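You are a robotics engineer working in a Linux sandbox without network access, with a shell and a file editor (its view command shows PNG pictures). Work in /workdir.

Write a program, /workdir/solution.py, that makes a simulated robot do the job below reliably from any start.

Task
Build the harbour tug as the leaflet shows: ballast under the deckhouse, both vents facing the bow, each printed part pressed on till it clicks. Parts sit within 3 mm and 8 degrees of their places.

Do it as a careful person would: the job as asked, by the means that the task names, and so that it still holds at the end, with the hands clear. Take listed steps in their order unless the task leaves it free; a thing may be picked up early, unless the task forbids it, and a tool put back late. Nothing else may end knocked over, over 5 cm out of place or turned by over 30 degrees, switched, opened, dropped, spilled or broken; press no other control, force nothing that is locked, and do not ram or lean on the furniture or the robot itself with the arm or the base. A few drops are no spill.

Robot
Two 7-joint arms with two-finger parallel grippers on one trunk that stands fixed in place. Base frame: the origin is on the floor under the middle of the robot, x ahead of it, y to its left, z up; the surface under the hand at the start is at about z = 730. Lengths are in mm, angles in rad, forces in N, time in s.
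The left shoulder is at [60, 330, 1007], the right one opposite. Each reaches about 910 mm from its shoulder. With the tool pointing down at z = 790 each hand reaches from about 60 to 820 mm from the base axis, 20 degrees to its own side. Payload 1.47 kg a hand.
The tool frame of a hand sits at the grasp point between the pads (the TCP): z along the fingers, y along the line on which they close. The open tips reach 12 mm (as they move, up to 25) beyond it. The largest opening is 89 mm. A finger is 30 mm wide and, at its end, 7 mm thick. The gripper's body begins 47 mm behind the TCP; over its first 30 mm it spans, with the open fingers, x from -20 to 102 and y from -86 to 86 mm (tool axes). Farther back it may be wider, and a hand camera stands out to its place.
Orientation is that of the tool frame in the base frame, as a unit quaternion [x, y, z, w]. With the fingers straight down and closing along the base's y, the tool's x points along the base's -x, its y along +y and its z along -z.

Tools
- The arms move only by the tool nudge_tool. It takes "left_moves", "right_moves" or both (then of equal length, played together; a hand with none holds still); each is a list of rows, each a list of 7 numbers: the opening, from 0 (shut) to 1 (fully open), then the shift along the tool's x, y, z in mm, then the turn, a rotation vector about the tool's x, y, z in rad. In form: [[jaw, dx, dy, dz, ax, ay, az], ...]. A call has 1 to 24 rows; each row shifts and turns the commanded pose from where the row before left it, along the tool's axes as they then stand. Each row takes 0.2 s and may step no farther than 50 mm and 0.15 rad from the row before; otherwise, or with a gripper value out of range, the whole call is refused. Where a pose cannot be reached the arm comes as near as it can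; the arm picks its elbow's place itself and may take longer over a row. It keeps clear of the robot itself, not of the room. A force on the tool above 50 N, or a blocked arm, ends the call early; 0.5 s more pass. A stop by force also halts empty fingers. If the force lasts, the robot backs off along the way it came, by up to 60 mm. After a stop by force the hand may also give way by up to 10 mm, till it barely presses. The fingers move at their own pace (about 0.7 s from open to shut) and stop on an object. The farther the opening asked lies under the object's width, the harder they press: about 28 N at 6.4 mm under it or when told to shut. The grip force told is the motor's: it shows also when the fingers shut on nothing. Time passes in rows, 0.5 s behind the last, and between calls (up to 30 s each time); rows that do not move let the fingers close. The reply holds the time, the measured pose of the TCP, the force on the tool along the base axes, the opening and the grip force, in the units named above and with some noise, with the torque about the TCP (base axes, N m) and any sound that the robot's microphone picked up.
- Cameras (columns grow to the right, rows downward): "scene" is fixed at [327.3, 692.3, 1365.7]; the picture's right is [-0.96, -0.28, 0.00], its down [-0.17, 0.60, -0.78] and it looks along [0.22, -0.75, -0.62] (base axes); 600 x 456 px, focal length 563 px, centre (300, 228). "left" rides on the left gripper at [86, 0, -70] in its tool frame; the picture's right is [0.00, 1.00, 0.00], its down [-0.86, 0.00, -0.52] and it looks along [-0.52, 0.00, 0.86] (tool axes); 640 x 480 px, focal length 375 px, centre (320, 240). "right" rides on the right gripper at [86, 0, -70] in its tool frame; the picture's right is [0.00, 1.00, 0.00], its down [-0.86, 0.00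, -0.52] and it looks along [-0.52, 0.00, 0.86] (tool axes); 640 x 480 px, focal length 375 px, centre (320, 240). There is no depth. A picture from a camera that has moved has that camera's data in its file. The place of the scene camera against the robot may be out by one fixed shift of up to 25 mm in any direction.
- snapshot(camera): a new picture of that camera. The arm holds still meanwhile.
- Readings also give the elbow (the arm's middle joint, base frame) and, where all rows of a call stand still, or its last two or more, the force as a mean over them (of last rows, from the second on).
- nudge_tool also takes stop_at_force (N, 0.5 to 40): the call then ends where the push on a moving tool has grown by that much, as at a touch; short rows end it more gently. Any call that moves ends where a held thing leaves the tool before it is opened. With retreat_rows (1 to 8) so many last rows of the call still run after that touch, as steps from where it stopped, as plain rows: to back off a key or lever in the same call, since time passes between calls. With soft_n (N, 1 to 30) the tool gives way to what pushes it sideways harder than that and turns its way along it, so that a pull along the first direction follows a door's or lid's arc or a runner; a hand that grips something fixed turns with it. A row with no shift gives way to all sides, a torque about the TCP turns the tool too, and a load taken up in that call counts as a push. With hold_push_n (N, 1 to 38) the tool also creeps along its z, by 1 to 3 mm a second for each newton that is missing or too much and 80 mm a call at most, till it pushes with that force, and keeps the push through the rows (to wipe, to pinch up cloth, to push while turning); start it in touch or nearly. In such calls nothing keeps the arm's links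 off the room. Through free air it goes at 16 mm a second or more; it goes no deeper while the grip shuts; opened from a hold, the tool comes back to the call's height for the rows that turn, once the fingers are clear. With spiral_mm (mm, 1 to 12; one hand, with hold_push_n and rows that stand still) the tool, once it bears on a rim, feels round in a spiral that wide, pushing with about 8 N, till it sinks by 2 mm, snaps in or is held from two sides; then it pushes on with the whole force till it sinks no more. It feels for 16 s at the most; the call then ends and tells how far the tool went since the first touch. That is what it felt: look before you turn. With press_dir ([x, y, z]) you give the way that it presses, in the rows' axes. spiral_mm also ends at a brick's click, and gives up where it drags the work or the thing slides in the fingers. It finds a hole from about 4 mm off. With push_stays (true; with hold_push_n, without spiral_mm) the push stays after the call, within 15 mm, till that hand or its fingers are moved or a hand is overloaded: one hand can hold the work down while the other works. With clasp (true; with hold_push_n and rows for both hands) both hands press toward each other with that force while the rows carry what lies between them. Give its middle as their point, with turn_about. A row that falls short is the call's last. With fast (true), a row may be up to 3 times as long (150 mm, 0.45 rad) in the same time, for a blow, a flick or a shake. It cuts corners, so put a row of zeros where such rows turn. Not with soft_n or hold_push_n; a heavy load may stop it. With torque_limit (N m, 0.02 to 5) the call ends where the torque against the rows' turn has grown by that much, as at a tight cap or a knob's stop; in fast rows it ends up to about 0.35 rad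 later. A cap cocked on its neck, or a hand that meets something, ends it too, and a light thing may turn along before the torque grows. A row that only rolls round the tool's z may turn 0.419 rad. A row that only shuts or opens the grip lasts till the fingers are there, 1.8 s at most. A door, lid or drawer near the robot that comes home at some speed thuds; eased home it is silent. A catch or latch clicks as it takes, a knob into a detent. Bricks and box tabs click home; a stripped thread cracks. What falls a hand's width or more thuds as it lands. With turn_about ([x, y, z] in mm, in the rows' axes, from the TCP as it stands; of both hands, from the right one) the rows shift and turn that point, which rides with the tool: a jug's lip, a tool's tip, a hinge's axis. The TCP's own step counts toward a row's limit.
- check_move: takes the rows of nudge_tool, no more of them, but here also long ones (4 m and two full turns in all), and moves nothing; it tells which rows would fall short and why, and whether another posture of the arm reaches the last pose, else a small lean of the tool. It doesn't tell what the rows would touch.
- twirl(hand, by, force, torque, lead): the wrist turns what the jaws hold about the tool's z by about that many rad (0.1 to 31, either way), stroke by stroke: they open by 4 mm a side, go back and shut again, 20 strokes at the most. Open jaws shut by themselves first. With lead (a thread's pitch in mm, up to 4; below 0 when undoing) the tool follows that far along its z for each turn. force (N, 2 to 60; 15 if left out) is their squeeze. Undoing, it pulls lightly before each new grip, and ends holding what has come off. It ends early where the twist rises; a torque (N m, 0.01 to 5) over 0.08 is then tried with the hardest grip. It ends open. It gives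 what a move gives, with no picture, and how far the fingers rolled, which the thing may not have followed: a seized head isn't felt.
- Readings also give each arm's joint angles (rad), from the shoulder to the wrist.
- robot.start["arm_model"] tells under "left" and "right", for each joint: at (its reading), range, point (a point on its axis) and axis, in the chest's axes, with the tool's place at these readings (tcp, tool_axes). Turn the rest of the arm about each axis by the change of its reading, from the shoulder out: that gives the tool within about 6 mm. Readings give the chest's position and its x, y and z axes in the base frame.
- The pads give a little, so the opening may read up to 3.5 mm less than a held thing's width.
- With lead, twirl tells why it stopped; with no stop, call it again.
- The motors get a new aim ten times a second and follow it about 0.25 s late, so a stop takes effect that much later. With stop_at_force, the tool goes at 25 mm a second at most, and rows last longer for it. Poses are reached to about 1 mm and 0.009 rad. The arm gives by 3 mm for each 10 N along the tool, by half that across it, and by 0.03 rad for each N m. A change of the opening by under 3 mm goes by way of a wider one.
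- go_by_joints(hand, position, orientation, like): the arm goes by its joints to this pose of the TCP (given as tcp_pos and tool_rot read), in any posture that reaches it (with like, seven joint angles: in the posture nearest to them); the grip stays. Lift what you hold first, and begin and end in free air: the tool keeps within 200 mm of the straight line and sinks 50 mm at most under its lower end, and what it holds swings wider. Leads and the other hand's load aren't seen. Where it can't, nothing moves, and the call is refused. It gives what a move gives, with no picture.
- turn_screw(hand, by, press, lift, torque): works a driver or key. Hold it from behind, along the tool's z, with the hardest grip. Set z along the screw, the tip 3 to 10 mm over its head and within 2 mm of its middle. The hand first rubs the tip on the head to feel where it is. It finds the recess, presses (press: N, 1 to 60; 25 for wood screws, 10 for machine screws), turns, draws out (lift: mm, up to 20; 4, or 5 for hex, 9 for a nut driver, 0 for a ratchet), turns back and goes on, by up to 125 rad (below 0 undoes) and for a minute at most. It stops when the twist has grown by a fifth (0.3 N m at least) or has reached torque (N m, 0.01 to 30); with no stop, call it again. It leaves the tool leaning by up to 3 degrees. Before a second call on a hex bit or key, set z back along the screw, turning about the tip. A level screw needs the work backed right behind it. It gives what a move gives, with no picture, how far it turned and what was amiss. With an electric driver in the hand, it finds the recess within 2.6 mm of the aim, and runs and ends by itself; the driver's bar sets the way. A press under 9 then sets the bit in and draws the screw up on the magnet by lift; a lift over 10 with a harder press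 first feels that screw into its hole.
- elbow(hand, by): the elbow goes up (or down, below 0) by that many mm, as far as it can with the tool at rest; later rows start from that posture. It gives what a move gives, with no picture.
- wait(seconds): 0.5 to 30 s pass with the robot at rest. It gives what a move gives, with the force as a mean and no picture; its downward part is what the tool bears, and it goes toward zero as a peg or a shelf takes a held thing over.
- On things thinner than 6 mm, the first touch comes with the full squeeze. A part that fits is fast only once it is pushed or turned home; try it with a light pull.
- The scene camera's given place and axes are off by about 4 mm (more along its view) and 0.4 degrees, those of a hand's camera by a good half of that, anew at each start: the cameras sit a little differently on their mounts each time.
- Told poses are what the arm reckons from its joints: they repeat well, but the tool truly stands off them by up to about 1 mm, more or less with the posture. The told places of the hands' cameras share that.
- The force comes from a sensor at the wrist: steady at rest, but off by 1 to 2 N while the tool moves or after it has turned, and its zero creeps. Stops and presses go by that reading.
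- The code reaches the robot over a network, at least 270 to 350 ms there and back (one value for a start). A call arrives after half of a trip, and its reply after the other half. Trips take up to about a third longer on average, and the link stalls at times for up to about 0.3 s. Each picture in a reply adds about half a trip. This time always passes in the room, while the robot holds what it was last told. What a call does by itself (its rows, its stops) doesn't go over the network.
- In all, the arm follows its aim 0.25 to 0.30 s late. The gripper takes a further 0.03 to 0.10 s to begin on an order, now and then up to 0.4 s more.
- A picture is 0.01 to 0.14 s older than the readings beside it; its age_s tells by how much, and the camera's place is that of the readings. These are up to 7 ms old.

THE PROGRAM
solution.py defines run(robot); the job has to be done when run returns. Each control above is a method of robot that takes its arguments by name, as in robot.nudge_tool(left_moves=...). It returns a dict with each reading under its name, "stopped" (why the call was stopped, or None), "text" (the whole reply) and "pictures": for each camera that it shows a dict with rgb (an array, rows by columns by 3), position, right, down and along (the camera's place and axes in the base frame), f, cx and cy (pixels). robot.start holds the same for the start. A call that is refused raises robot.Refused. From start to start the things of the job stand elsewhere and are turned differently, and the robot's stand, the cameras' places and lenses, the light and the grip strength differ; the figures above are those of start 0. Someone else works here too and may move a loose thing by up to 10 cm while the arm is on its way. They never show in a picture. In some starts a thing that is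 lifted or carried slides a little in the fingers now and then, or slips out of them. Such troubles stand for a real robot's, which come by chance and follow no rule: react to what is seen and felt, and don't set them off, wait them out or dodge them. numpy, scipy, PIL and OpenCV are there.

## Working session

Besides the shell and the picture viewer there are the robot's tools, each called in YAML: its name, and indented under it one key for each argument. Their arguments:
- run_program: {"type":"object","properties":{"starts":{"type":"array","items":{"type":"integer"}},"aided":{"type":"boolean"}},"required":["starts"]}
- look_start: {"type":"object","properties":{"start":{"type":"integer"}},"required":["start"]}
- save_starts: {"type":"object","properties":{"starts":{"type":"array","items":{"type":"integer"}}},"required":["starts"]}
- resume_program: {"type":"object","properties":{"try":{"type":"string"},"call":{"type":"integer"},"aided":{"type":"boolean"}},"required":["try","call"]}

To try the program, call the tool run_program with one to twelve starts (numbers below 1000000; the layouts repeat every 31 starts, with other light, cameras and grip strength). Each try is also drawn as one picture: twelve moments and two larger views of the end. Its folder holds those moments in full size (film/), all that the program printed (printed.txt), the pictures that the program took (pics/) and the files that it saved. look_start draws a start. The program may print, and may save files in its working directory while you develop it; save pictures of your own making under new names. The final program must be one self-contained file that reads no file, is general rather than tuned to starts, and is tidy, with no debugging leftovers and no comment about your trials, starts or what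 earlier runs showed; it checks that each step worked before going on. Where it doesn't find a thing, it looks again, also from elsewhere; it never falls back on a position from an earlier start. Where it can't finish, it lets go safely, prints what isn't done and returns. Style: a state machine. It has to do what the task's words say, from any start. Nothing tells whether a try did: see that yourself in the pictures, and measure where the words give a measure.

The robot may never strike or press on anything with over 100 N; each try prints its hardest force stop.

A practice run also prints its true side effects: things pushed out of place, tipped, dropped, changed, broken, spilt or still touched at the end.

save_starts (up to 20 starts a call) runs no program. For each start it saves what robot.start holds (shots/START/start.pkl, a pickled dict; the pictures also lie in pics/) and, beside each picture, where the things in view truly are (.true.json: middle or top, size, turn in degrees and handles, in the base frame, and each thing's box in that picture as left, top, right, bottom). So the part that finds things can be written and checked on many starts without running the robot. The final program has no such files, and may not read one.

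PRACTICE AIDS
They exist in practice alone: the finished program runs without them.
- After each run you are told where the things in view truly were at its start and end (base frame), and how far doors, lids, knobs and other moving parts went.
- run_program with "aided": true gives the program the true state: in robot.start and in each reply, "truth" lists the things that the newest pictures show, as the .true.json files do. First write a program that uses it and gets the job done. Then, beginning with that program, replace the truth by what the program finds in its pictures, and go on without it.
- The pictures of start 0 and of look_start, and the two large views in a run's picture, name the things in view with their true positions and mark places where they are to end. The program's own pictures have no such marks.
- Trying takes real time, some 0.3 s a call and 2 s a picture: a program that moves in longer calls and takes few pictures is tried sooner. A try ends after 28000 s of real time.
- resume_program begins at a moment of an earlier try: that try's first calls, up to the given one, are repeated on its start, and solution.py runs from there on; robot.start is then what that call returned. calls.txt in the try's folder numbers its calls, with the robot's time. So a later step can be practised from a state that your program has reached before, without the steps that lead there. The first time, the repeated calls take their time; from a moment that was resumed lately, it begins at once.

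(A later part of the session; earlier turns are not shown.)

```bash
cd /workdir/runs; head -40 040_start319/log.txt | cut -c1-170; echo; head -32 040_start320/log.txt | cut -c1-170; echo;  head -24 040_start312/log.txt | cut -c1-170; echo;  head -20 040_start324/log.txt | cut -c1-170
```

```text
SURVEY ballast t=0 call=0 pic=0 cpu=1 {}
      swing -0.61 -> -0.01 moved 0.5
      swing 0.46 -> 0.02 moved 0.6
      find hull ([478.0, -59.0, 757.0], [-0.0, 0.0, 10.0]) 0.53/1978 5s pic 8 truth 
      find leaflet ([859.0, -146.0, 861.0], [-0.0, 0.0, 10.0]) 0.28/275 3s pic 8 truth 
      find deckhouse ([719.0, 370.0, 747.0], [-0.0, -0.0, 10.0]) 0.80/653 3s pic 8 truth 
      find ballast ([596.0, 278.0, 739.0], [-0.0, 0.0, 10.0]) 0.64/181 2s pic 8 truth 
      find roof ([585.0, -292.0, 739.0], [0.0, -0.0, 10.0]) 0.67/319 2s pic 8 truth 
      find raft ([687.0, -99.0, 742.0], [-0.0, 0.0, 10.0]) 0.50/282 2s pic 8 truth 
      find wheelhouse ([568.0, 92.0, 744.0], [-0.0, 0.0, 10.0]) 0.70/254 6s pic 8 truth 
      find winch ([481.0, 261.0, 744.0], [-0.0, -0.0, 10.0]) 0.66/214 2s pic 8 truth 
      find windlass ([764.0, -208.0, 741.0], [0.0, -0.0, 10.0]) 0.60/137 2s pic 8 truth 
      find bollard ([702.0, 251.0, 743.0], [-0.0, 0.0, 10.0]) 0.74/188 2s pic 8 truth 
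      find funnel ([868.0, 108.0, 749.0], [0.0, 0.0, 10.0]) 0.05/67 2s pic 8 truth 
      find funnel ([868.0, 108.0, 749.0], [0.0, 0.0, 10.0]) 0.05/67 2s pic 8 truth 
      find vent ([698.0, -226.0, 744.0], [-0.0, 0.0, 10.0]) 0.69/153 2s pic 8 truth 
      find vent ([664.0, 86.0, 744.0], [-0.0, -0.0, 10.0]) 0.63/111 2s pic 8 truth 
      find mast ([485.0, -205.0, 757.0], [0.0, -0.0, 10.0]) 0.52/142 2s pic 8 truth 
CHOOSE ballast t=73 call=41 pic=8 cpu=44 {}
SEARCH ballast t=73 call=41 pic=8 cpu=44 {}
      swing -0.49 -> 0.01 moved 0.6
      find funnel ([260.0, -413.0, 743.0], [6.0, -7.0, -4.0]) 0.10/75 3s pic 9 truth []
      find funnel ([258.0, -248.0, 742.0], [5.0, -9.0, -1.0]) 0.08/72 4s pic 10 truth []
      swing 0.48 -> 0.07 moved 0.8
      find funnel ([549.0, -91.0, 785.0], [1.0, -10.0, -2.0]) 0.06/73 5s pic 11 truth []
      swing 0.46 -> 0.03 moved 0.7
      find funnel ([491.0, 482.0, 742.0], [2.0, -10.0, 1.0]) 0.11/32 3s pic 12 truth []
      find funnel ([267.0, 365.0, 742.0], [3.0, -9.0, -2.0]) 0.07/73 4s pic 13 truth []
      find funnel ([265.0, 345.0, 743.0], [4.0, -9.0, -2.0]) 0.07/59 4s pic 14 truth []
      find funnel ([695.0, -101.0, 737.0], [8.0, -6.0, 3.0]) 0.15/31 3s pic 15 truth []
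      swing 0.40 -> -0.00 moved 0.4
      swing 0.52 -> 0.03 moved 0.3
      find funnel ([623.0, -20.0, 760.0], [3.0, -9.0, 0.0]) 0.05/213 28s pic 18 truth []
      swing -0.54 -> 0.00 moved 0.5
      find funnel ([679.0, -100.0, 735.0], [4.0, -8.0, 5.0]) 0.06/24 3s pic 19 truth []
      find funnel ([538.0, -90.0, 773.0], [-0.0, -10.0, 0.0]) 0.05/65 5s pic 20 truth []
      swing -0.49 -> -0.00 moved 0.7
      find funnel ([591.0, 472.0, 742.0], [3.0, -9.0, -2.0]) 0.07/30 3s pic 21 truth []
      find funnel ([609.0, 490.0, 733.0], [4.0, -8.0, -4.0]) 0.06/72 3s pic 22 truth []
      find funnel ([674.0, 484.0, 749.0], [-0.0, 0.0, 10.0]) 0.01/65 1s pic 23 truth []

SURVEY ballast t=0 call=0 pic=0 cpu=1 {}
      swing -1.56 -> -0.07 moved 0.1
      swing -0.71 -> -0.01 moved 0.4
      swing 0.42 -> 0.02 moved 0.4
      swing -0.41 -> -0.00 moved 0.5
      find hull ([623.0, 81.0, 758.0], [0.0, 0.0, 10.0]) 0.48/2060 7s pic 8 truth 
      find leaflet ([818.0, -145.0, 861.0], [0.0, 0.0, 10.0]) 0.31/275 4s pic 8 truth 
      find deckhouse ([481.0, 130.0, 748.0], [0.0, -0.0, 10.0]) 0.67/550 4s pic 8 truth 
      find ballast ([508.0, 7.0, 738.0], [-0.0, -0.0, 10.0]) 0.62/128 2s pic 8 truth 
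      find roof ([554.0, -296.0, 738.0], [0.0, -0.0, 10.0]) 0.67/303 2s pic 8 truth 
      find raft ([774.0, 54.0, 742.0], [0.0, -0.0, 10.0]) 0.26/51 9s pic 8 truth 
      find wheelhouse ([437.0, -192.0, 744.0], [0.0, -0.0, 10.0]) 0.44/227 8s pic 8 truth 
      find winch ([678.0, 374.0, 744.0], [-0.0, 0.0, 10.0]) 0.59/248 2s pic 8 truth 
      find windlass ([964.0, 224.0, 741.0], [-0.0, -0.0, 10.0]) 0.07/66 4s pic 8 truth 
      find bollard ([698.0, 316.0, 744.0], [-0.0, 0.0, 10.0]) 0.58/190 3s pic 8 truth 
      find funnel ([562.0, -143.0, 748.0], [0.0, 0.0, 10.0]) 0.46/179 2s pic 8 truth 
      find funnel ([472.0, -57.0, 748.0], [-0.0, 0.0, 10.0]) 0.49/137 2s pic 8 truth 
      find vent ([702.0, -304.0, 744.0], [-0.0, 0.0, 10.0]) 0.50/158 3s pic 8 truth 
      find vent ([577.0, 318.0, 744.0], [-0.0, -0.0, 10.0]) 0.65/162 3s pic 8 truth 
      find mast ([626.0, -137.0, 756.0], [0.0, 0.0, 10.0]) 0.44/183 3s pic 8 truth 
CHOOSE ballast t=89 call=49 pic=8 cpu=60 {}
SEARCH ballast t=89 call=49 pic=8 cpu=60 {}
      swing -0.52 -> 0.01 moved 0.2
      find windlass None 0.00/0 0s pic 9 truth []
      swing 0.66 -> 0.02 moved 0.3
      find windlass ([468.0, -42.0, 741.0], [-0.0, 0.0, 10.0]) 0.00/23 3s pic 10 truth []
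      swing 0.41 -> 0.05 moved 0.4
      find windlass ([428.0, 113.0, 741.0], [-0.0, -0.0, 10.0]) 0.05/38 6s pic 11 truth []
      swing 0.41 -> 0.05 moved 0.8
      find windlass ([437.0, 101.0, 741.0], [0.0, -0.0, 10.0]) 0.03/30 4s pic 12 truth []
      swing -0.46 -> -0.04 moved 0.5
      find windlass None 0.00/0 0s pic 13 truth []

SURVEY ballast t=0 call=0 pic=0 cpu=1 {}
      swing -0.70 -> 0.00 moved 0.5
      swing 0.41 -> 0.03 moved 0.2
      swing -0.41 -> 0.00 moved 0.3
      find hull ([566.0, 109.0, 758.0], [-0.0, -0.0, 10.0]) 0.56/1920 5s pic 8 truth 
      find leaflet ([915.0, 66.0, 862.0], [-0.0, -0.0, 10.0]) 0.23/201 4s pic 8 truth 
      find deckhouse ([584.0, 388.0, 748.0], [-0.0, -0.0, 10.0]) 0.76/783 4s pic 8 truth 
      find ballast ([848.0, 340.0, 739.0], [-0.0, -0.0, 10.0]) 0.79/121 1s pic 8 truth 
      find roof ([678.0, -230.0, 739.0], [0.0, -0.0, 10.0]) 0.69/282 2s pic 8 truth 
      find raft ([698.0, 227.0, 742.0], [0.0, 0.0, 10.0]) 0.47/308 2s pic 8 truth 
      find wheelhouse ([844.0, -218.0, 744.0], [-0.0, -0.0, 10.0]) 0.59/229 3s pic 8 truth 
      find winch ([709.0, 355.0, 745.0], [0.0, -0.0, 10.0]) 0.61/273 2s pic 8 truth 
      find windlass ([624.0, -293.0, 741.0], [-0.0, -0.0, 10.0]) 0.61/217 2s pic 8 truth 
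      find bollard ([465.0, 297.0, 743.0], [0.0, 0.0, 10.0]) 0.71/141 2s pic 8 truth 
      find funnel ([563.0, -76.0, 749.0], [-0.0, 0.0, 10.0]) 0.46/177 2s pic 8 truth 
      find funnel ([800.0, -165.0, 750.0], [0.0, 0.0, 10.0]) 0.45/117 2s pic 8 truth 
      find vent ([534.0, -241.0, 744.0], [-0.0, -0.0, 10.0]) 0.51/178 2s pic 8 truth 
      find vent ([628.0, -163.0, 744.0], [-0.0, -0.0, 10.0]) 0.62/164 2s pic 8 truth 
      find mast ([284.0, -436.0, 757.0], [-0.0, -0.0, 10.0]) 0.08/49 2s pic 8 truth 
CHOOSE ballast t=74 call=42 pic=8 cpu=41 {}
SEARCH ballast t=74 call=42 pic=8 cpu=41 {}
      swing -0.56 -> 0.01 moved 0.5
      find mast ([289.0, -403.0, 757.0], [0.0, 0.0, 10.0]) 0.11/90 4s pic 9 truth []
      swing 0.65 -> 0.01 moved 0.3

SURVEY ballast t=0 call=0 pic=0 cpu=1 {}
      swing -0.91 -> -0.01 moved 0.3
      swing -0.66 -> -0.04 moved 0.4
      swing 0.49 -> 0.03 moved 0.4
      swing -0.40 -> -0.00 moved 0.4
      find hull ([603.0, 168.0, 758.0], [0.0, 0.0, 10.0]) 0.48/2575 6s pic 8 truth 
      find leaflet ([895.0, 193.0, 861.0], [-0.0, -0.0, 10.0]) 0.50/138 1s pic 8 truth 
      find deckhouse ([750.0, 269.0, 748.0], [-0.0, 0.0, 10.0]) 0.79/648 4s pic 8 truth 
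      find ballast ([459.0, 235.0, 739.0], [-0.0, 0.0, 10.0]) 0.76/142 2s pic 8 truth 
      find roof ([564.0, -126.0, 740.0], [-0.0, 0.0, 10.0]) 0.70/302 2s pic 8 truth 
      find raft ([693.0, 467.0, 742.0], [0.0, 0.0, 10.0]) 0.46/301 2s pic 8 truth 
      find wheelhouse ([475.0, 91.0, 745.0], [0.0, 0.0, 10.0]) 0.43/206 8s pic 8 truth 
      find winch ([750.0, 70.0, 744.0], [-0.0, 0.0, 10.0]) 0.61/117 2s pic 8 truth 
      find windlass ([588.0, -47.0, 741.0], [0.0, -0.0, 10.0]) 0.62/203 2s pic 8 truth 
      find bollard ([753.0, 567.0, 743.0], [0.0, -0.0, 10.0]) 0.64/76 1s pic 8 truth 
      find funnel ([764.0, 4.0, 749.0], [0.0, -0.0, 10.0]) 0.41/57 2s pic 8 truth 
      find funnel ([741.0, -184.0, 749.0], [0.0, 0.0, 10.0]) 0.36/141 2s pic 8 truth 
      find vent ([674.0, -129.0, 744.0], [-0.0, 0.0, 10.0]) 0.49/184 3s pic 8 truth 
      find vent ([694.0, 121.0, 745.0], [0.0, 0.0, 10.0]) 0.66/138 3s pic 8 truth 
      find mast ([718.0, 621.0, 757.0], [-0.0, 0.0, 10.0]) 0.17/124 2s pic 8 truth 
```

```bash
cd /workdir; cat src/c_edges.py src/d_fit.py; cat dev/lib.py
```

```text
# ----------------------------------------------------------------------------
# Pictures, and fitting a shape's outline to the edges in them
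# ----------------------------------------------------------------------------

PAINT_RGB = np.array(list(PAINTS.values()))
PAINT_LIGHT = PAINT_RGB.mean(1)
PAINT_TINT = PAINT_RGB - PAINT_LIGHT[:, None]


def likeness(colours, paint):
    """How much the colours look like the paint (an index, or one for each), from 0 to 1."""
    light = colours.mean(-1) + 0.01
    tint = (colours - light[..., None] + 0.01) / light[..., None]
    wanted = (PAINT_TINT / PAINT_LIGHT[:, None]).astype(np.float32)[paint]
    strength = np.linalg.norm(wanted, axis=-1) + 1e-6
    share = np.clip(np.sum(tint * wanted, -1) / strength ** 2, 0.7, 1.15)
    miss = np.linalg.norm(tint - share[..., None] * wanted, axis=-1) / (0.03 + 0.13 * strength + 0.006 / light)
    return np.exp(-0.5 * miss ** 2 - 0.5 * (np.log(light / PAINT_LIGHT[paint]) / 0.8) ** 4)


def colour_cast(images):
    """The camera's tint, taken from the near-grey pixels that fill most of its pictures."""
    pixels = np.vstack([rgb[2::4, 2::4].reshape(-1, 3) for rgb in images]).astype(float)
    light = pixels.mean(1)
    usable = (light > 60) & (pixels.max(1) < 245)
    tints = pixels[usable] / light[usable, None]
    cast = np.ones(3)
    for width in (0.25, 0.12, 0.06, 0.04):
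        cast = np.median(tints[np.linalg.norm(tints - cast, axis=1) < width], axis=0)
    return cast


class Picture:
    """A white-balanced picture with its camera's pose (x right, y down, z along the view)."""

    def __init__(self, shot, side, cast, mount_error=np.eye(4)):
        axes = np.array([shot["right"], shot["down"], shot["along"]], float).T
        told = pose(shot["position"], Rotation.from_matrix(axes).as_matrix())
        self.side, self.camera, self.tool = side, told @ mount_error, told @ inverse(CAMERA_MOUNT)
        self.focal = shot["f"]
        self.centre = np.array([shot["cx"], shot["cy"]]) - 0.5
        image = shot["rgb"].astype(np.float32) / np.float32(cast)
        self.image = cv2.GaussianBlur(image / np.percentile(image.mean(2), 90), (0, 0), 0.6).astype(np.float32)
        self.hand = []          # the (shape, pose) of the fingers

    @property
    def eye(self):
        return self.camera[:3, 3]

    def project(self, points):
        local = (points - self.eye) @ self.camera[:3, :3]
        return self.centre + self.focal * local[..., :2] / np.maximum(local[..., 2:], 1.0)

    def rays(self, pixels):
        flat = (pixels - self.centre) / self.focal
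        return unit(np.concatenate([flat, np.ones_like(flat[..., :1])], -1)) @ self.camera[:3, :3].T

    def inside(self, pixels, margin=2):
        size = np.array(self.image.shape[1::-1])
        return np.all((pixels > margin) & (pixels < size - 1 - margin), axis=-1)

    def sample(self, pixels):
        return cv2.remap(self.image, pixels.astype(np.float32), None, cv2.INTER_LINEAR,
                         borderMode=cv2.BORDER_REPLICATE)

    def cast(self, things, pixels):
        """Range, paint and index of the (shape, pose) that each pixel should show."""
        rays = self.rays(pixels)
        reach = np.full(len(rays), np.inf)
        paint, owner = np.full(len(rays), -1), np.full(len(rays), -1)
        for index, (shape, T) in enumerate(things):
            its_reach, its_paint = shape.cast(apply(inverse(T), self.eye), rays @ T[:3, :3])
            nearer = its_reach < reach
            reach[nearer], paint[nearer], owner[nearer] = its_reach[nearer], its_paint[nearer], index
        return reach, paint, owner


class Trace:
    """Visible points on a shape's outline in one picture, with the contrast expected at each."""

    def __init__(self, picture, shape, T, others=()):
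        self.picture = picture
        eye = apply(inverse(T), picture.eye)
        self.scale = np.linalg.norm(eye - shape.middle) / picture.focal
        edges, along = shape.outline(eye, max(3 * self.scale, shape.radius / 60))
        start, end = shape.corners[edges[:, 0]], shape.corners[edges[:, 1]]
        points, tangents = start + (end - start) * along[:, None], unit(end - start)
        pixels, across = self.locate(apply(T, points), tangents @ T[:3, :3].T)
        keep = picture.inside(pixels, 4)
        things = [(shape, T), *others]
        far = np.linalg.norm(points - eye, axis=1)
        keep[keep] = picture.cast(things, pixels[keep])[0] > far[keep] - 0.3
        pixels, across, far = pixels[keep], across[keep], far[keep]
        sides = [picture.cast(things, pixels + side * across)[1] for side in (-0.9, 0.9)]
        clear = np.ones(len(far), bool)
        for side in (-3, 3):
            clear &= picture.cast(others, pixels + side * across)[0] > far - 1.5
        keep[keep] = clear
        self.edges, self.along = edges[keep], along[keep]
        self.points, self.tangents, self.across = points[keep], tangents[keep], across[clear]
        self.expect(sides[0][clear], sides[1][clear])

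    def expect(self, before, after):
        """Look for a change of tint where there is one, since shadows have none; else of lightness."""
        tint = PAINT_TINT[after] - PAINT_TINT[before]
        ratio = np.log(PAINT_LIGHT[after] / PAINT_LIGHT[before])
        tinted = np.linalg.norm(tint, axis=1) > 0.11
        stark = np.abs(ratio) > 0.45
        grey = np.where(ratio < 0, -0.3, 0.3) * (stark | ~tinted)
        self.contrast = unit(tint) * tinted[:, None] + grey[:, None]
        self.signed = tinted | stark
        self.trust = np.where(self.signed, 1.0, np.where(before == after, 0.15, 0.4))

    def locate(self, points, tangents):
        pixels = self.picture.project(points)
        along = unit(self.picture.project(points + 0.1 * tangents) - pixels)
        return pixels, along[:, ::-1] * (1, -1)

    def support(self, poses, slack):
        """For many nearby poses, the summed evidence for the outline within slack mm (trust.sum() at best)."""
        if not len(self.points):
            return np.zeros(len(poses))
        stride = 1 + len(self.points) // 150
        points, across, contrast, signed, trust = (
            a[::stride] for a in (self.points, self.across, self.contrast, self.signed, self.trust))
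        pixels = self.picture.project(points @ poses[:, :3, :3].transpose(0, 2, 1) + poses[:, None, :3, 3])
        aside = across * max(1.3, slack / self.scale)
        step = self.picture.sample(pixels + aside) - self.picture.sample(pixels - aside)
        slope = np.einsum("knc,nc->kn", step, contrast)
        slope = np.where(signed, slope, np.abs(slope))
        return (slope / (np.abs(slope) + 0.04)) @ trust * stride

    def measure(self, T, search):
        """Per point: its place, pixels per mm of its motion, its miss in pixels, and a weight."""
        picture = self.picture
        points = apply(T, self.points)
        if not len(points):
            return points, points, np.zeros(0), np.zeros(0)
        pixels, across = self.locate(points, self.tangents @ T[:3, :3].T)
        steps = np.arange(-search - 1.5, search + 1.6, 0.5)
        strips = pixels[:, None] + steps[None, :, None] * across[:, None]
        beside = across[:, None, ::-1] * (1, -1)
        colours = sum(picture.sample(strips + k * beside) for k in (-1, 0, 1)) / 3
        profile = np.einsum("nsc,nc->ns", colours, self.contrast)
        slope = profile[:, 2:] - profile[:, :-2]
        slope = np.where(self.signed[:, None], slope, np.abs(slope))
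        left, mid, right, steps = slope[:, :-2], slope[:, 1:-1], slope[:, 2:], steps[2:-2]
        peaks = np.where((mid >= left) & (mid > right) & (mid > 0), mid, 0)
        best = np.argmax(np.sqrt(peaks) * np.exp(-(steps / search) ** 2), axis=1)
        left, mid, right, strength = (a[np.arange(len(best)), best] for a in (left, mid, right, peaks))
        miss = steps[best] + 0.25 * (left - right) / np.minimum(left - 2 * mid + right, -1e-6) * (strength > 0)
        weight = self.trust * strength ** 2 / (strength ** 2 + 0.015 ** 2)
        local = (points - picture.eye) @ picture.camera[:3, :3]
        gain = np.c_[across, -np.sum(across * local[:, :2], 1) / local[:, 2]] * picture.focal / local[:, 2:]
        return points, gain @ picture.camera[:3, :3].T, miss, weight


@dataclass
class Fit:
    pose: np.ndarray
    score: float        # the share of the visible outline that lies on edges
    seen: float         # how much outline there was to go by

    def __gt__(self, other):
        return self.score > other.score


def fit(shape, T, pictures, spread, axes=np.eye(3), others=(), expected=None, searches=(4, 3, 2, 1.5, 1.5)):
    """Move the shape from T till its outline lies on the pictures' edges.

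    spread tells how far it may shift and turn (about its middle) from the expected pose, along the given axes."""
    expected = T if expected is None else expected
    both = np.kron(np.eye(2), axes)
    stiffness = both @ np.diag(1 / np.square(spread)) @ both.T
    for count, search in enumerate(searches):
        if count % 2 == 0:
            traces = [Trace(p, shape, T, [*p.hand, *others]) for p in pictures]
        middle = apply(T, shape.middle)
        H = stiffness.copy()
        b = -stiffness @ np.r_[middle - apply(expected, shape.middle), turn_of(T[:3, :3] @ expected[:3, :3].T)]
        found = 0.0
        for trace in traces:
            points, gain, miss, weight = trace.measure(T, search)
            found += np.sum(weight / (1 + (miss / 0.8) ** 4))
            weight = weight / (1 + (miss / (0.3 * search)) ** 2) ** 2 / 0.7 ** 2
            J = np.c_[gain, np.cross(points - middle, gain)]
            H += J.T @ (J * weight[:, None])
            b += J.T @ (weight * miss)
        step = np.linalg.solve(H, b)
        T = shifted(spun(T, middle, step[3:]), step[:3])
    seen = sum(trace.trust.sum() for trace in traces)
    return Fit(T, found / max(seen, 1.0), seen)


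SCATTER = np.vstack([np.zeros(6), np.random.default_rng(0).triangular(-1, 0, 1, (1200, 6))])   # for too big a grid


def search(shape, guesses, pictures, reach, step, axes=np.eye(3), others=()):
    """Try each guess on a grid of shifts and turns as far as reach. Gives each one's best pose, the best first."""
    counts = np.round(np.divide(reach, np.repeat([step, step / shape.radius], 3))).astype(int)
    if np.prod(2 * counts + 1) > 4000:
        grid = SCATTER * reach
    else:
        grid = np.array(list(itertools.product(*[
            np.arange(-count, count + 1) * far / max(count, 1) for far, count in zip(reach, counts)])))
    turns = Rotation.from_rotvec(grid[:, 3:] @ axes.T).as_matrix()
    results = []
    for T in guesses:
        middle = apply(T, shape.middle)
        poses = np.tile(T, (len(grid), 1, 1))
        poses[:, :3, :3] = turns @ T[:3, :3]
        poses[:, :3, 3] = middle + grid[:, :3] @ axes.T + turns @ (T[:3, 3] - middle)
        traces = [Trace(p, shape, T, [*p.hand, *others]) for p in pictures]
        evidence = sum(t.support(poses, 0.6 * step) for t in traces) / (10 + sum(t.trust.sum() for t in traces))
        results.append((evidence.max(), poses[evidence.argmax()]))
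    return [T for _, T in sorted(results, key=lambda result: -result[0])]


def colour_match(shape, T, picture, others):
    """How well the picture shows the shape's paints where they should be."""
    corners = picture.project(apply(T, shape.corners)).clip(0, picture.image.shape[1::-1])
    pixels = np.stack(np.meshgrid(*np.linspace(corners.min(0), corners.max(0), 30).T), -1).reshape(-1, 2)
    _, paint, owner = picture.cast([(shape, T), *picture.hand, *others], pixels)
    own = (owner == 0) & picture.inside(pixels)
    if not own.any():
        return 0.0
    match = likeness(picture.sample(pixels[None, own])[0], paint[own])
    return float(np.average(match, weights=np.bincount(paint[own])[paint[own]] ** -0.5))


def judge(shape, T, pictures, others):
    """A pose's score by edges and colours, with some slack for each picture's own errors."""
    score = seen = 0.0
    for picture in pictures:
        slack = distance(picture.camera, T) / 100
        near = search(shape, [T], [picture], (slack, slack, 0, 0, 0, 0), slack / 3, others=others)[0]
        own = fit(shape, near, [picture], (slack, slack, slack, 0.005, 0.005, 0.01), others=others, searches=(3, 1.5))
        score += own.seen * own.score * colour_match(shape, own.pose, picture, others)
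        seen += own.seen
    return Fit(T, score / (seen + 10), seen)


def settle(shape, guesses, pictures, reach, spread, axes=np.eye(3), others=(), keep=3):
    """The best pose near any of the guesses: searched coarsely, searched finely, fitted and judged."""
    coarse, fine = max(shape.radius / 12, 1.5), max(shape.radius / 50, 0.8)
    within = np.minimum(reach, np.repeat([coarse, coarse / shape.radius], 3))
    poses = search(shape, guesses, pictures, reach, coarse, axes, others)[:2 * keep]
    poses = search(shape, poses, pictures, np.minimum(reach, 3 * within), coarse, axes, others)
    poses = search(shape, poses, pictures, within, fine, axes, others)[:keep]
    poses = [fit(shape, T, pictures, spread, axes, others).pose for T in poses]
    return max(judge(shape, T, pictures, others) for T in poses)


def mount_error(pictures, gap):
    """How the hand camera truly sits, against its told place, from the outline of the fingers."""
    fingers = Shape(finger_solids(gap))
    for picture in pictures:
        picture.camera, picture.hand = np.eye(4), []
    told = inverse(CAMERA_MOUNT)
    T = search(fingers, [told], pictures, (4.5, 4.5, 8, 0, 0, 0), 0.7)[0]
    T = fit(fingers, T, pictures, (2, 2, 4, 0.004, 0.004, 0.004), expected=told).pose
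    return told @ inverse(T)


# ----------------------------------------------------------------------------
# Finding things on the bench
# ----------------------------------------------------------------------------

CORNER, CELL = np.array([100.0, -750.0]), 2
CELLS = CORNER + CELL * np.indices((500, 750)).transpose(1, 2, 0)       # the bench in plan
STANDING = (3, 3, 0.7, 0.003, 0.003, 0.15)      # spreads of a fit
RESTING = (3, 3, 0.7, 0.05, 0.05, 0.15)
LYING = (3, 3, 3, 0.15, 0.15, 0.15)
CERTAIN, SURE, FAIR, LIKELY, FAINT = 0.62, 0.45, 0.3, 0.22, 0.12        # scores of a fit
UPRIGHT = UP[None]                              # the directions in a part's frame that may point up
ASKEW = unit(np.array([v for v in itertools.product((-1.0, 0, 1), repeat=3) if any(v)]))


def plan_view(picture, values, heights):
    """A map over the picture, laid onto the cells at those heights; and where the picture covers them."""
    pixels = picture.project(np.dstack([CELLS, np.broadcast_to(heights, CELLS.shape[:2])])).astype(np.float32)
    covered = picture.inside(pixels)
    return cv2.remap(values.astype(np.float32), pixels, None, cv2.INTER_LINEAR) * covered, covered


def foreign_ground(pictures):
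    """The cells that are not of our bench: beyond its edges, on a neighbour's mat, or never seen."""
    plain = np.zeros(CELLS.shape[:2], bool)
    for picture in pictures:
        grey = likeness(cv2.GaussianBlur(picture.image, (0, 0), 1.5), PAINT_NAMES.index("ground"))
        plain |= plan_view(picture, grey * (picture.image.mean(2) > 0.35), TABLE)[0] > 0.5
    regions = cv2.connectedComponents(cv2.erode(plain.astype(np.uint8), np.ones((3, 3))))[1]
    bench = regions == 1 + np.bincount(regions.ravel())[1:].argmax()
    return cv2.morphologyEx((~bench).astype(np.uint8), cv2.MORPH_OPEN, np.ones((75, 75))) > 0


def tell_tale(kind, picture, others, plain):
    """How much each pixel looks like the kind's marks or, for a plain thing, shows any detail; but for known things."""
    def marked(colours):
        return np.max([likeness(colours, PAINT_NAMES.index(mark)) for mark in kind.marks], axis=0)

    def unless(paints, values):
        lit = 3 * np.argwhere(values[::3, ::3] > 0.1)
        paint = picture.cast([*picture.hand, *others], lit[:, ::-1])[1]
        explained = np.zeros(values.shape, np.uint8)
        explained[tuple(lit[paints[paint] & (paint >= 0)].T)] = 1
        return values * (cv2.dilate(explained, np.ones((11, 11))) == 0)

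    image = cv2.GaussianBlur(picture.image, (0, 0), 0.8)
    marks = np.maximum(marked(image) - likeness(image, PAINT_NAMES.index("ground")), 0)
    marks = unless((marked(PAINT_RGB) > 0.15) | np.isin(PAINT_NAMES, ("hand", "print")), marks)
    if plain:
        slope = np.hypot(*np.gradient(np.log(cv2.GaussianBlur(image.mean(2), (0, 0), 1.2) + 0.05)))
        marks = marks + unless(np.ones(len(PAINTS), bool), np.clip(slope / 0.03 - 0.6, 0, 1))
    return marks


def sightings(kind, pictures, others, layers, odds, plain):
    """Places where signs of the kind gather, the likeliest first; layers gives heights to try for each cell."""
    signs, glows = [tell_tale(kind, picture, others, plain) for picture in pictures], []
    for rank, heights in enumerate(layers):
        views = [plan_view(picture, sign, heights) for picture, sign in zip(pictures, signs)]
        glow = sum(view for view, _ in views) / np.maximum(sum(covered for _, covered in views), 1)
        glows.append(cv2.GaussianBlur(glow * (odds > 0), (0, 0), 0.35 * kind.marked.radius / CELL) * 0.96 ** rank)
    glow, heights = np.max(glows, 0), np.choose(np.argmax(glows, 0), layers)
    peaks = (glow == cv2.dilate(glow, np.ones((9, 9)))) & (glow > 0.01)
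    return np.c_[CELLS[peaks], heights[peaks]][np.argsort(-(glow * odds)[peaks])]


def best_views(at, radius, pictures, others):
    """Up to three pictures that show most of the room round a place; by one camera, as they share its errors."""
    points = at + 0.7 * radius * np.array([(x, y, 0) for x in (-1, 0, 1) for y in (-1, 0, 1)])

    def share(picture):
        pixels = picture.project(points)
        hidden = picture.cast([*picture.hand, *others], pixels)[0] < np.linalg.norm(points - picture.eye, axis=1) - 20
        return np.mean(picture.inside(pixels) & ~hidden)

    shares = {p: share(p) for p in pictures}
    views = sorted((p for p in pictures if shares[p] > 0.3), key=shares.get, reverse=True)
    side = max(("left", "right"), key=lambda side: sum(shares[p] ** 2 for p in views if p.side == side))
    return [p for p in views if p.side == side][:3]


def attitudes(kind, ups):
    """Distinct poses on the table at the origin, each with one of the part's directions ups pointing up."""
    poses = []
    for up, yaw in itertools.product(ups, np.arange(12) * np.pi / 6):
        T = pose(turn=UP * yaw) @ pose(turn=Rotation.align_vectors([UP], [up])[0].as_matrix())
        if all(angle(T @ S, other) > 0.3 for other in poses for S in kind.turns):
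            poses.append(shifted(T, UP * (TABLE - apply(T, kind.shape.corners)[:, 2].min())))
    return poses


def detect(kind, pictures, others, ground, odds, ups, tries):
    """The best fit for the kind where signs of it are seen; ground and odds give each cell's height and weight."""
    poses = [T for T in attitudes(kind, ups) if kind is not LEAFLET or T[0, 0] > 0.8]     # it faces the robot
    middles = [apply(T, kind.marked.middle) for T in poses]
    height, far, shape = np.mean(middles, 0)[2], 0.3 * kind.marked.radius + 6, kind.shape
    toppled, coarse = len(ups) > 1, max(shape.radius / 12, 1.5)
    best = Fit(None, 0.0, 0.0)
    layers = [ground + height - TABLE + over for over in (0, 9, 18, -9)[:4 if toppled and len(pictures) > 1 else 1]]
    for at in sightings(kind, pictures, others, layers, odds, toppled and kind.white)[:tries]:
        views = best_views(at, kind.marked.radius, pictures, others)
        if views and best.score < SURE:
            guesses = [shifted(T, at - (*middle[:2], height)) for T, middle in zip(poses, middles)]
            reach, spread = (far, far, 0, 0, 0, 0.26), STANDING
            if toppled:
                guesses = search(shape, guesses, views[:1], reach, 1.3 * coarse, others=others)[:24]
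                guesses = search(shape, guesses, views, (9, 9, 9, 0.45, 0.45, 0.3), coarse, others=others)[:10]
                reach, spread = (5, 5, 5, 0.25, 0.25, 0.2), LYING
            found = settle(shape, guesses, views, reach, spread, others=others)
            whole = sum(Trace(view, shape, found.pose).trust.sum() for view in views)
            framed = max(view.inside(view.project(apply(found.pose, shape.corners))).mean() for view in views)
            found.score *= min(1.0, found.seen / (0.5 * whole + 1), 2 * framed)     # what is mostly unseen proves little
            best = max(best, found)
    return best


import glob,pickle,sys,time,json,os
for f in sorted(glob.glob('/workdir/src/[a-h]_*.py')): exec(compile(open(f).read(),f,'exec'))
from PIL import Image
def overlay(p,shape,T,others=(),half=None,size=420):
    tr=Trace(p,shape,T,[*p.hand,*others])
    pts=apply(T,tr.points); px,ac=tr.locate(pts,tr.tangents@T[:3,:3].T)
    allp=p.project(apply(T,shape.corners)).clip(0,640)
    lo,hi=allp.min(0),allp.max(0); c=(lo+hi)/2; half=half or max(hi-lo)/2+8; s=size/2/half
    M=np.array([[s,0,size/2-s*c[0]],[0,s,size/2-s*c[1]]])
    im=cv2.warpAffine(np.clip(p.image,0,1.1)**.7*235,M,(size,size),flags=cv2.INTER_CUBIC).clip(0,255).astype(np.uint8)[:,:,::-1].copy()
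    _,_,miss,w=tr.measure(T,2)
    for q,m,ww in zip(px@M[:,:2].T+M[:,2],miss,w):
        cv2.circle(im,tuple((q*8).astype(int)),8,(0,255,0) if abs(m)<.6 and ww>.08 else ((0,0,255) if ww>.08 else (255,255,0)),-1,cv2.LINE_AA,3)
    return im
def sheet(ims,cols,path='/workdir/dev/m.png'):
    ims=list(ims); ims+=[np.zeros_like(ims[0])]*(-len(ims)%cols)
    cv2.imwrite(path,np.vstack([np.hstack(ims[i:i+cols]) for i in range(0,len(ims),cols)]))
def shot_of(f):
    d=json.load(open(f[:-4]+'.json')); d['rgb']=np.array(Image.open(f).convert('RGB')); return d
def files_of(run): return [f for f in sorted(glob.glob(f'/workdir/runs/{run}/pics/*.png'),key=lambda f:int(os.path.basename(f).split('_')[0])) if not os.path.basename(f).startswith('000')]
def survey_of(run,n=8):
    fs=files_of(run)[:n]; out=[]
    for h in('right','left'):
        shots=[shot_of(f) for f in fs if h in os.path.basename(f)]
        cast=colour_cast([s['rgb'] for s in shots]); E=mount_error([Picture(s,h,cast) for s in shots[:3]],88.8)
        for s in shots:
            p=Picture(s,h,cast,E); p.hand=[(Shape(finger_solids(88.8)),p.tool)]; out.append(p)
    return out
def show(p): return (np.clip(p.image,0,1.1)**.8*230).clip(0,255).astype(np.uint8)[:,:,::-1].copy()
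ALLT=pickle.load(open('/workdir/dev/allt.pkl','rb'))
SURVEYS=['018_start%d'%s for s in (100,103,105,109,111,113,121,123,126)]
KIND={'hull':HULL,'block':BALLAST,'deckhouse':DECKHOUSE,'winch':WINCH,'bollard':BOLLARD,'raft':RAFT,'windlass':WINDLASS,'funnel':FUNNEL,'vent':VENT,'wheelhouse':WHEELHOUSE,'roof':ROOF,'mast':MAST}
def truth_of(L): return [(KIND[t['name'].split()[-1]],pose((*t['centre'][:2],730),(0,0,np.radians(t['yaw'])))) for t in ALLT[L%31] if t['name'].split()[-1] in KIND]
np.set_printoptions(suppress=True,linewidth=200,precision=2)
def draw(p,things,im=None):
    im=show(p) if im is None else im
    for sh,T in things:
        tr=Trace(p,sh,T,p.hand)
        for q in p.project(apply(T,tr.points)): cv2.circle(im,tuple((q*8).astype(int)),4,(0,255,0),-1,cv2.LINE_AA,3)
    return im
def pic_of(run,n,gap,cache={}):
    "picture number n (1-based as in the log's pic= after it was taken)"
    if run not in cache:
        fs=files_of(run); cal={}
        for h in('right','left'):
            shots=[shot_of(f) for f in fs[:8] if h in os.path.basename(f)]
            cast=colour_cast([s['rgb'] for s in shots]); cal[h]=cast,mount_error([Picture(s,h,cast) for s in shots[:3]],88.8)
        cache[run]=fs,cal
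    fs,cal=cache[run]; f=fs[n-1]; h='left' if 'left' in os.path.basename(f) else 'right'
    p=Picture(shot_of(f),h,*cal[h]); p.hand=[(Shape(finger_solids(gap)),p.tool)]; return p
```

```bash
cd /workdir/runs; grep -n -A70 "^APPROACH winch" 040_start324/log.txt | cut -c1-220 | head -75; echo; grep -A110 "^APPROACH windlass" 040_start323/log.txt | cut -c1-220 | head -110
```

```text
77:APPROACH winch t=365 call=184 pic=29 cpu=105 {'snap': 1}
78-      move left 30.0 mounts cost 2.1 at [751.2  70.9 767.3] tilt 12 grasp [ 1.3 -0.  37.3] [ 0.2 -0.  -1. ] up [0. 0. 1.] 
79-      tug 0.38/344
80-      refit funnel [-0.1  0.3  0.   0.   0.  -0. ] 0.46/109
81-      refit vent [ 0.  -0.1  0.   0.   0.  -1.6] 0.66/53
82-      refit winch [-0.2 -0.2  0.   0.   0.   1.3] 0.57/151
83-      refit winch [ 0.3  0.2  0.   0.   0.  -0.1] 0.53/221
84-GRASP winch t=382 call=192 pic=31 cpu=108 {'snap': 1}
85-      refit winch [-0.1 -0.1  0.   0.   0.   0.2] 0.50/263
86-CARRY winch t=389 call=196 pic=32 cpu=109 {'snap': 1}
87-      move left 30.0 mounts cost 2.1 at [751.2  70.8 767.9] tilt 12 grasp [ 1.2 -0.  37.9] [ 0.2 -0.  -1. ] up [0. 0. 1.] 
88-      swing -0.45 -> -0.04 moved 1.0
89-ALIGN winch t=398 call=202 pic=32 cpu=109 {'snap': 1}
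90-      hold [ 0.  -0.3 -0.3 -0.1 -0.2 -0. ] ['0.58', '0.57', '0.57'] True 30.1
91-      hull [-0.4 -0.6  0.4 -0.1  0.2 -0. ] 0.81/165 True
92-      hold [-2.1  0.5  1.2  0.3  8.6  0.3] ['0.39', '0.47', '0.49'] True 30.1
93-      hull [ 0.1  0.  -0.1  0.  -0.3  0.1] 0.82/144 True
94-INSERT winch t=403 call=207 pic=34 cpu=110 {'snap': 1}
95-      press [ 0.   0.1 -4.1] over floor 0.2 [ 0.3  0.2 -0.3]
96-       ['heard: snap'] [-0.4 -0.7  3.4]
97-      press [ 0.7 -0.4 -4. ] over floor 2.4 [-0.5 -0.4  3.4]
98-       ['heard: pop'] [-0.1 -0.3  0.8]
99-CHECK winch t=414 call=218 pic=34 cpu=110 {'snap': 2, 'pop': 1}
100-      hull [ 0.1 -0.4 -0.1 -0.3  0.  -0.3] 0.64/279 True
101-      refit winch [0. 0. 0. 0. 0. 0.] 0.02/203
102-CHOOSE winch t=416 call=220 pic=35 cpu=111 {'snap': 2, 'pop': 1}
103-SEARCH winch t=416 call=220 pic=35 cpu=111 {'snap': 2, 'pop': 1}
104-       ['heard: thud'] [ 0.1 -0.1 -0.2]
105-      tug 0.53/1067
106-      refit vent [-0.7  0.6  0.   0.   0.   3.8] 0.47/80
107-      find winch ([809.0, 284.0, 748.0], [-0.0, -10.0, -2.0]) 0.59/119 5s pic 37 truth []
108-      swing -0.46 -> -0.06 moved 0.6
109-      find winch ([808.0, 287.0, 753.0], [-1.0, -10.0, -1.0]) 0.30/286 27s pic 40 truth []
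110-CHOOSE winch t=460 call=244 pic=40 cpu=145 {'snap': 2, 'pop': 1}
111-CHOOSE winch t=460 call=244 pic=40 cpu=145 {'snap': 2, 'pop': 1}
112-SEARCH winch t=460 call=244 pic=40 cpu=145 {'snap': 2, 'pop': 1}
113-      swing 0.46 -> 0.05 moved 0.2
114-      tug 0.55/1117
115-      find winch ([810.0, 285.0, 748.0], [-0.0, -10.0, -2.0]) 0.59/116 4s pic 42 truth []
116-      swing -0.56 -> -0.04 moved 1.1
117-      find winch ([809.0, 287.0, 749.0], [-0.0, -10.0, -2.0]) 0.36/259 26s pic 45 truth []
118-CHOOSE winch t=531 call=268 pic=45 cpu=178 {'snap': 2, 'pop': 1}
119-CHOOSE winch t=531 call=268 pic=45 cpu=178 {'snap': 2, 'pop': 1}
120-SEARCH winch t=531 call=268 pic=45 cpu=178 {'snap': 2, 'pop': 1}
121-      swing 0.41 -> 0.00 moved 0.6
122-      tug 0.54/1115
123-      find winch ([810.0, 285.0, 748.0], [-0.0, -10.0, -2.0]) 0.57/123 4s pic 47 truth []
124-      swing -0.56 -> -0.04 moved 0.8
125-      find winch ([811.0, 287.0, 753.0], [-0.0, -10.0, -1.0]) 0.37/346 25s pic 50 truth []
126-CHOOSE winch t=599 call=292 pic=50 cpu=209 {'snap': 2, 'pop': 1}
127-CHOOSE winch t=599 call=292 pic=50 cpu=209 {'snap': 2, 'pop': 1}
128-SEARCH winch t=599 call=292 pic=50 cpu=209 {'snap': 2, 'pop': 1}
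129-      swing 0.41 -> 0.04 moved 0.4
130-      tug 0.56/1117
131-      find winch ([809.0, 285.0, 748.0], [-0.0, -10.0, -2.0]) 0.57/118 5s pic 52 truth []
132-      swing -0.58 -> -0.03 moved 0.4
133-      find winch ([808.0, 287.0, 751.0], [-1.0, -10.0, -2.0]) 0.31/343 25s pic 55 truth []
134-CHOOSE winch t=669 call=316 pic=55 cpu=242 {'snap': 2, 'pop': 1}
135-CHOOSE winch t=669 call=316 pic=55 cpu=242 {'snap': 2, 'pop': 1}
136-FINISH winch t=669 call=316 pic=55 cpu=242 {'snap': 2, 'pop': 1}
137-      swing -0.53 -> -0.05 moved 0.6
138-Not mounted: winch, raft, bollard, windlass, funnel, funnel, vent, vent, wheelhouse, roof, mast

APPROACH windlass t=345 call=205 pic=38 cpu=81 {'snap': 4}
      move left 20 mounts cost 2.1 at [761.6 177.4 766.9] tilt 12 grasp [-4.7  0.  36.9] [-0.2  0.  -1. ] up [0. 0. 1.] 
      tug 0.30/330
      refit vent [-0.3 -0.4  0.   0.   0.   3.7] 0.46/79
      refit windlass [0.3 0.4 0.  0.  0.  0.1] 0.64/136
      refit windlass [-0.1 -0.1  0.   0.   0.   0.1] 0.61/166
GRASP windlass t=362 call=214 pic=40 cpu=84 {'snap': 4}
      refit windlass [-0.3 -0.   0.   0.   0.   0. ] 0.46/212
CARRY windlass t=369 call=218 pic=41 cpu=84 {'snap': 4}
      move left 20 mounts cost 2.1 at [761.2 178.  768.3] tilt 12 grasp [-4.   0.  38.3] [-0.2  0.  -1. ] up [0. 0. 1.] 
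ALIGN windlass t=372 call=220 pic=41 cpu=85 {'snap': 4}
      hold [-0.   0.1 -0.1  0.2  0.3 -0. ] ['0.50', '0.50', '0.52'] True 19.9
      hull [ 1.3 -0.  -0.1  0.   0.   0.1] 0.56/54 True
      hold [ 0.2  0.2 -0.3  0.  -0.8  0.3] ['0.53', '0.55', '0.53'] True 19.9
      hull [-0.7  0.5 -0.3  0.  -0.  -0.1] 0.74/45 True
INSERT windlass t=376 call=224 pic=43 cpu=85 {'snap': 4}
      press [-0.3 -0.3 -4.6] over floor -0.8 [ 0.1 -0.7  0. ]
       ['heard: snap'] [ 0.5 -1.   2.6]
      press [ 0.2 -0.4 -1.6] over floor 3.8 [0.4 0.  2.9]
       ['heard: pop'] [-0.8  1.7  0.3]
CHECK windlass t=385 call=232 pic=43 cpu=85 {'snap': 5, 'pop': 1}
      hull [-0.3 -0.6 -0.1  0.1  0.   0.7] 0.68/78 True
      refit windlass [0. 0. 0. 0. 0. 0.] 0.10/142
CHOOSE windlass t=386 call=234 pic=44 cpu=86 {'snap': 5, 'pop': 1}
SEARCH windlass t=386 call=234 pic=44 cpu=86 {'snap': 5, 'pop': 1}
      swing 0.46 -> 0.01 moved 0.5
      swing -0.41 -> -0.03 moved 0.7
      tug 0.50/1066
      refit funnel [ 0.6  0.1  0.   0.   0.  -0. ] 0.35/66
      refit vent [ 0.8  0.8  0.   0.   0.  30.9] 0.24/72
      find windlass ([729.0, 5.0, 739.0], [10.0, -0.0, 0.0]) 0.57/143 5s pic 46 truth []
      swing -0.46 -> -0.03 moved 0.4
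      swing -0.46 -> 0.00 moved 0.8
      swing 0.46 -> 0.04 moved 0.3
      swing 0.46 -> -0.01 moved 0.4
      swing 0.43 -> 0.03 moved 0.8
      find windlass ([730.0, -0.0, 736.0], [0.0, 2.0, -10.0]) 0.28/190 26s pic 49 truth []
      swing 0.40 -> 0.02 moved 0.7
      find windlass ([730.0, 4.0, 738.0], [10.0, -0.0, 0.0]) 0.62/64 3s pic 50 truth []
      swing 0.51 -> 0.51 moved 0.4
      swing 0.54 -> -0.01 moved 0.6
      swing 0.41 -> 0.02 moved 0.9
      swing 0.46 -> 0.07 moved 0.2
      find windlass ([732.0, 1.0, 731.0], [0.0, 0.0, -10.0]) 0.29/178 24s pic 53 truth []
      swing -0.41 -> 0.01 moved 0.1
      find windlass ([727.0, 5.0, 739.0], [10.0, 2.0, -2.0]) 0.42/67 4s pic 54 truth []
      swing 0.49 -> 0.04 moved 0.7
      find windlass ([732.0, 1.0, 740.0], [0.0, 1.0, -10.0]) 0.33/183 25s pic 57 truth []
CHOOSE windlass t=638 call=336 pic=57 cpu=180 {'snap': 5, 'pop': 1}
APPROACH windlass t=638 call=336 pic=57 cpu=204 {'snap': 5, 'pop': 1}
      move right 18 [450.   11.4 753.5] cost 18.9 at [717.7  -5.3 761.7] tilt 33 grasp [ 0.  16.5 -7.5] [ 0.  -0.6  0.8] up [ 0.   0.1 -1. ] 
      refit funnel [ 0.4 -0.   0.   0.   0.  -0. ] 0.34/101
      refit vent [-0.6 -1.2  0.   0.   0.  -7.9] 0.25/79
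      refit windlass [ 0.7 -0.8 -0.  -0.  -0.3  3.1] 0.26/46
      refit windlass [  1.    0.4   0.2   1.4  -1.9 -19.3] 0.24/101
GRASP windlass t=676 call=342 pic=59 cpu=205 {'snap': 5, 'pop': 1}
      refit windlass [0. 0. 0. 0. 0. 0.] 0.19/119
CHOOSE windlass t=682 call=346 pic=60 cpu=206 {'snap': 5, 'pop': 1}
APPROACH windlass t=682 call=346 pic=60 cpu=229 {'snap': 5, 'pop': 1}
      move right 18 [450.   11.4 753.5] cost 18.9 at [722.5  -7.7 762.9] tilt 58 grasp [ 0.  13.6 -9.1] [ 0.  -0.9  0.5] up [-0.  0. -1.] 
      swing 0.56 -> 0.50 moved 0.6
      refit funnel [-0.6  0.4  0.   0.   0.  -0. ] 0.43/22
      refit vent [  0.7   0.1   0.    0.    0.  -19.2] 0.30/90
      refit windlass [0. 0. 0. 0. 0. 0.] 0.21/81
      find windlass ([738.0, -6.0, 741.0], [-0.0, 0.0, 10.0]) 0.10/111 1s pic 61 truth 
CHOOSE windlass t=711 call=350 pic=61 cpu=231 {'snap': 5, 'pop': 1}
SEARCH windlass t=711 call=350 pic=61 cpu=231 {'snap': 5, 'pop': 1}
      swing -0.54 -> -0.54 moved 0.2
      swing -0.57 -> -0.01 moved 0.3
      swing -0.43 -> -0.01 moved 0.8
      tug 0.48/1095
      refit funnel [ 0.3 -1.   0.   0.   0.  -0. ] 0.50/64
      refit funnel [ 0.2 -0.4  0.   0.   0.  -0. ] 0.30/66
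      refit vent [-0.4  1.4  0.   0.   0.  -1.5] 0.56/73
      refit vent [-0.7  1.2  0.   0.   0.  26.9] 0.27/72
      find windlass ([734.0, -2.0, 739.0], [10.0, -0.0, -0.0]) 0.58/152 4s pic 63 truth []
      swing -0.44 -> -0.01 moved 1.1
      swing -0.45 -> 0.00 moved 0.4
      swing 0.49 -> -0.02 moved 0.5
      swing 0.43 -> 0.03 moved 0.6
      find windlass ([736.0, -7.0, 726.0], [0.0, 2.0, -10.0]) 0.30/195 22s pic 66 truth []
      swing 0.44 -> 0.06 moved 0.1
      find windlass ([732.0, -1.0, 741.0], [10.0, 1.0, 0.0]) 0.53/64 2s pic 67 truth []
      swing 0.49 -> 0.49 moved 0.5
      swing 0.52 -> 0.01 moved 0.5
      swing 0.43 -> 0.01 moved 0.9
      swing 0.45 -> 0.07 moved 0.5
      find windlass ([736.0, -7.0, 727.0], [0.0, 1.0, -10.0]) 0.32/190 23s pic 70 truth []
CHOOSE windlass t=915 call=443 pic=70 cpu=288 {'snap': 5, 'pop': 1}
APPROACH windlass t=915 call=443 pic=70 cpu=308 {'snap': 5, 'pop': 1}
      move right 18 [450.   11.4 753.5] cost 18.9 at [721.7  -9.9 765.8] tilt 41 grasp [  0.   16.7 -10. ] [ 0.  -0.7  0.7] up [ 0.   0.1 -1. ] 
      swing -0.50 -> -0.04 moved 0.6
      refit funnel [ 0.1  0.6  0.   0.   0.  -0. ] 0.35/63
      refit vent [-0.4 -1.3  0.   0.   0.  -9.5] 0.35/87
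      refit windlass [-1.5 -0.3 -0.1  1.   0.9 -4.5] 0.25/63
      refit windlass [0. 0. 0. 0. 0. 0.] 0.20/96
      find windlass ([736.0, -6.0, 741.0], [-0.0, -0.0, 10.0]) 0.08/131 1s pic 72 truth 
CHOOSE windlass t=958 call=452 pic=72 cpu=310 {'snap': 5, 'pop': 1}
SEARCH windlass t=958 call=452 pic=72 cpu=310 {'snap': 5, 'pop': 1}
      swing -0.42 -> -0.13 moved 0.5
      swing -0.42 -> -0.03 moved 0.7
      swing -0.44 -> -0.01 moved 0.4
      tug 0.38/1089
      refit funnel [-0.1 -0.7  0.   0.   0.  -0. ] 0.50/64
      refit funnel [ 0.1 -0.3  0.   0.   0.   0. ] 0.33/65
      refit vent [ 0.2 -0.2  0.   0.   0.  -0.4] 0.57/73
      refit vent [-1.1  1.4  0.   0.   0.  26.6] 0.27/65
      find windlass ([733.0, -2.0, 739.0], [10.0, -0.0, 0.0]) 0.61/151 4s pic 74 truth []
      swing -0.44 -> -0.03 moved 0.5
      swing -0.44 -> -0.01 moved 0.3
```

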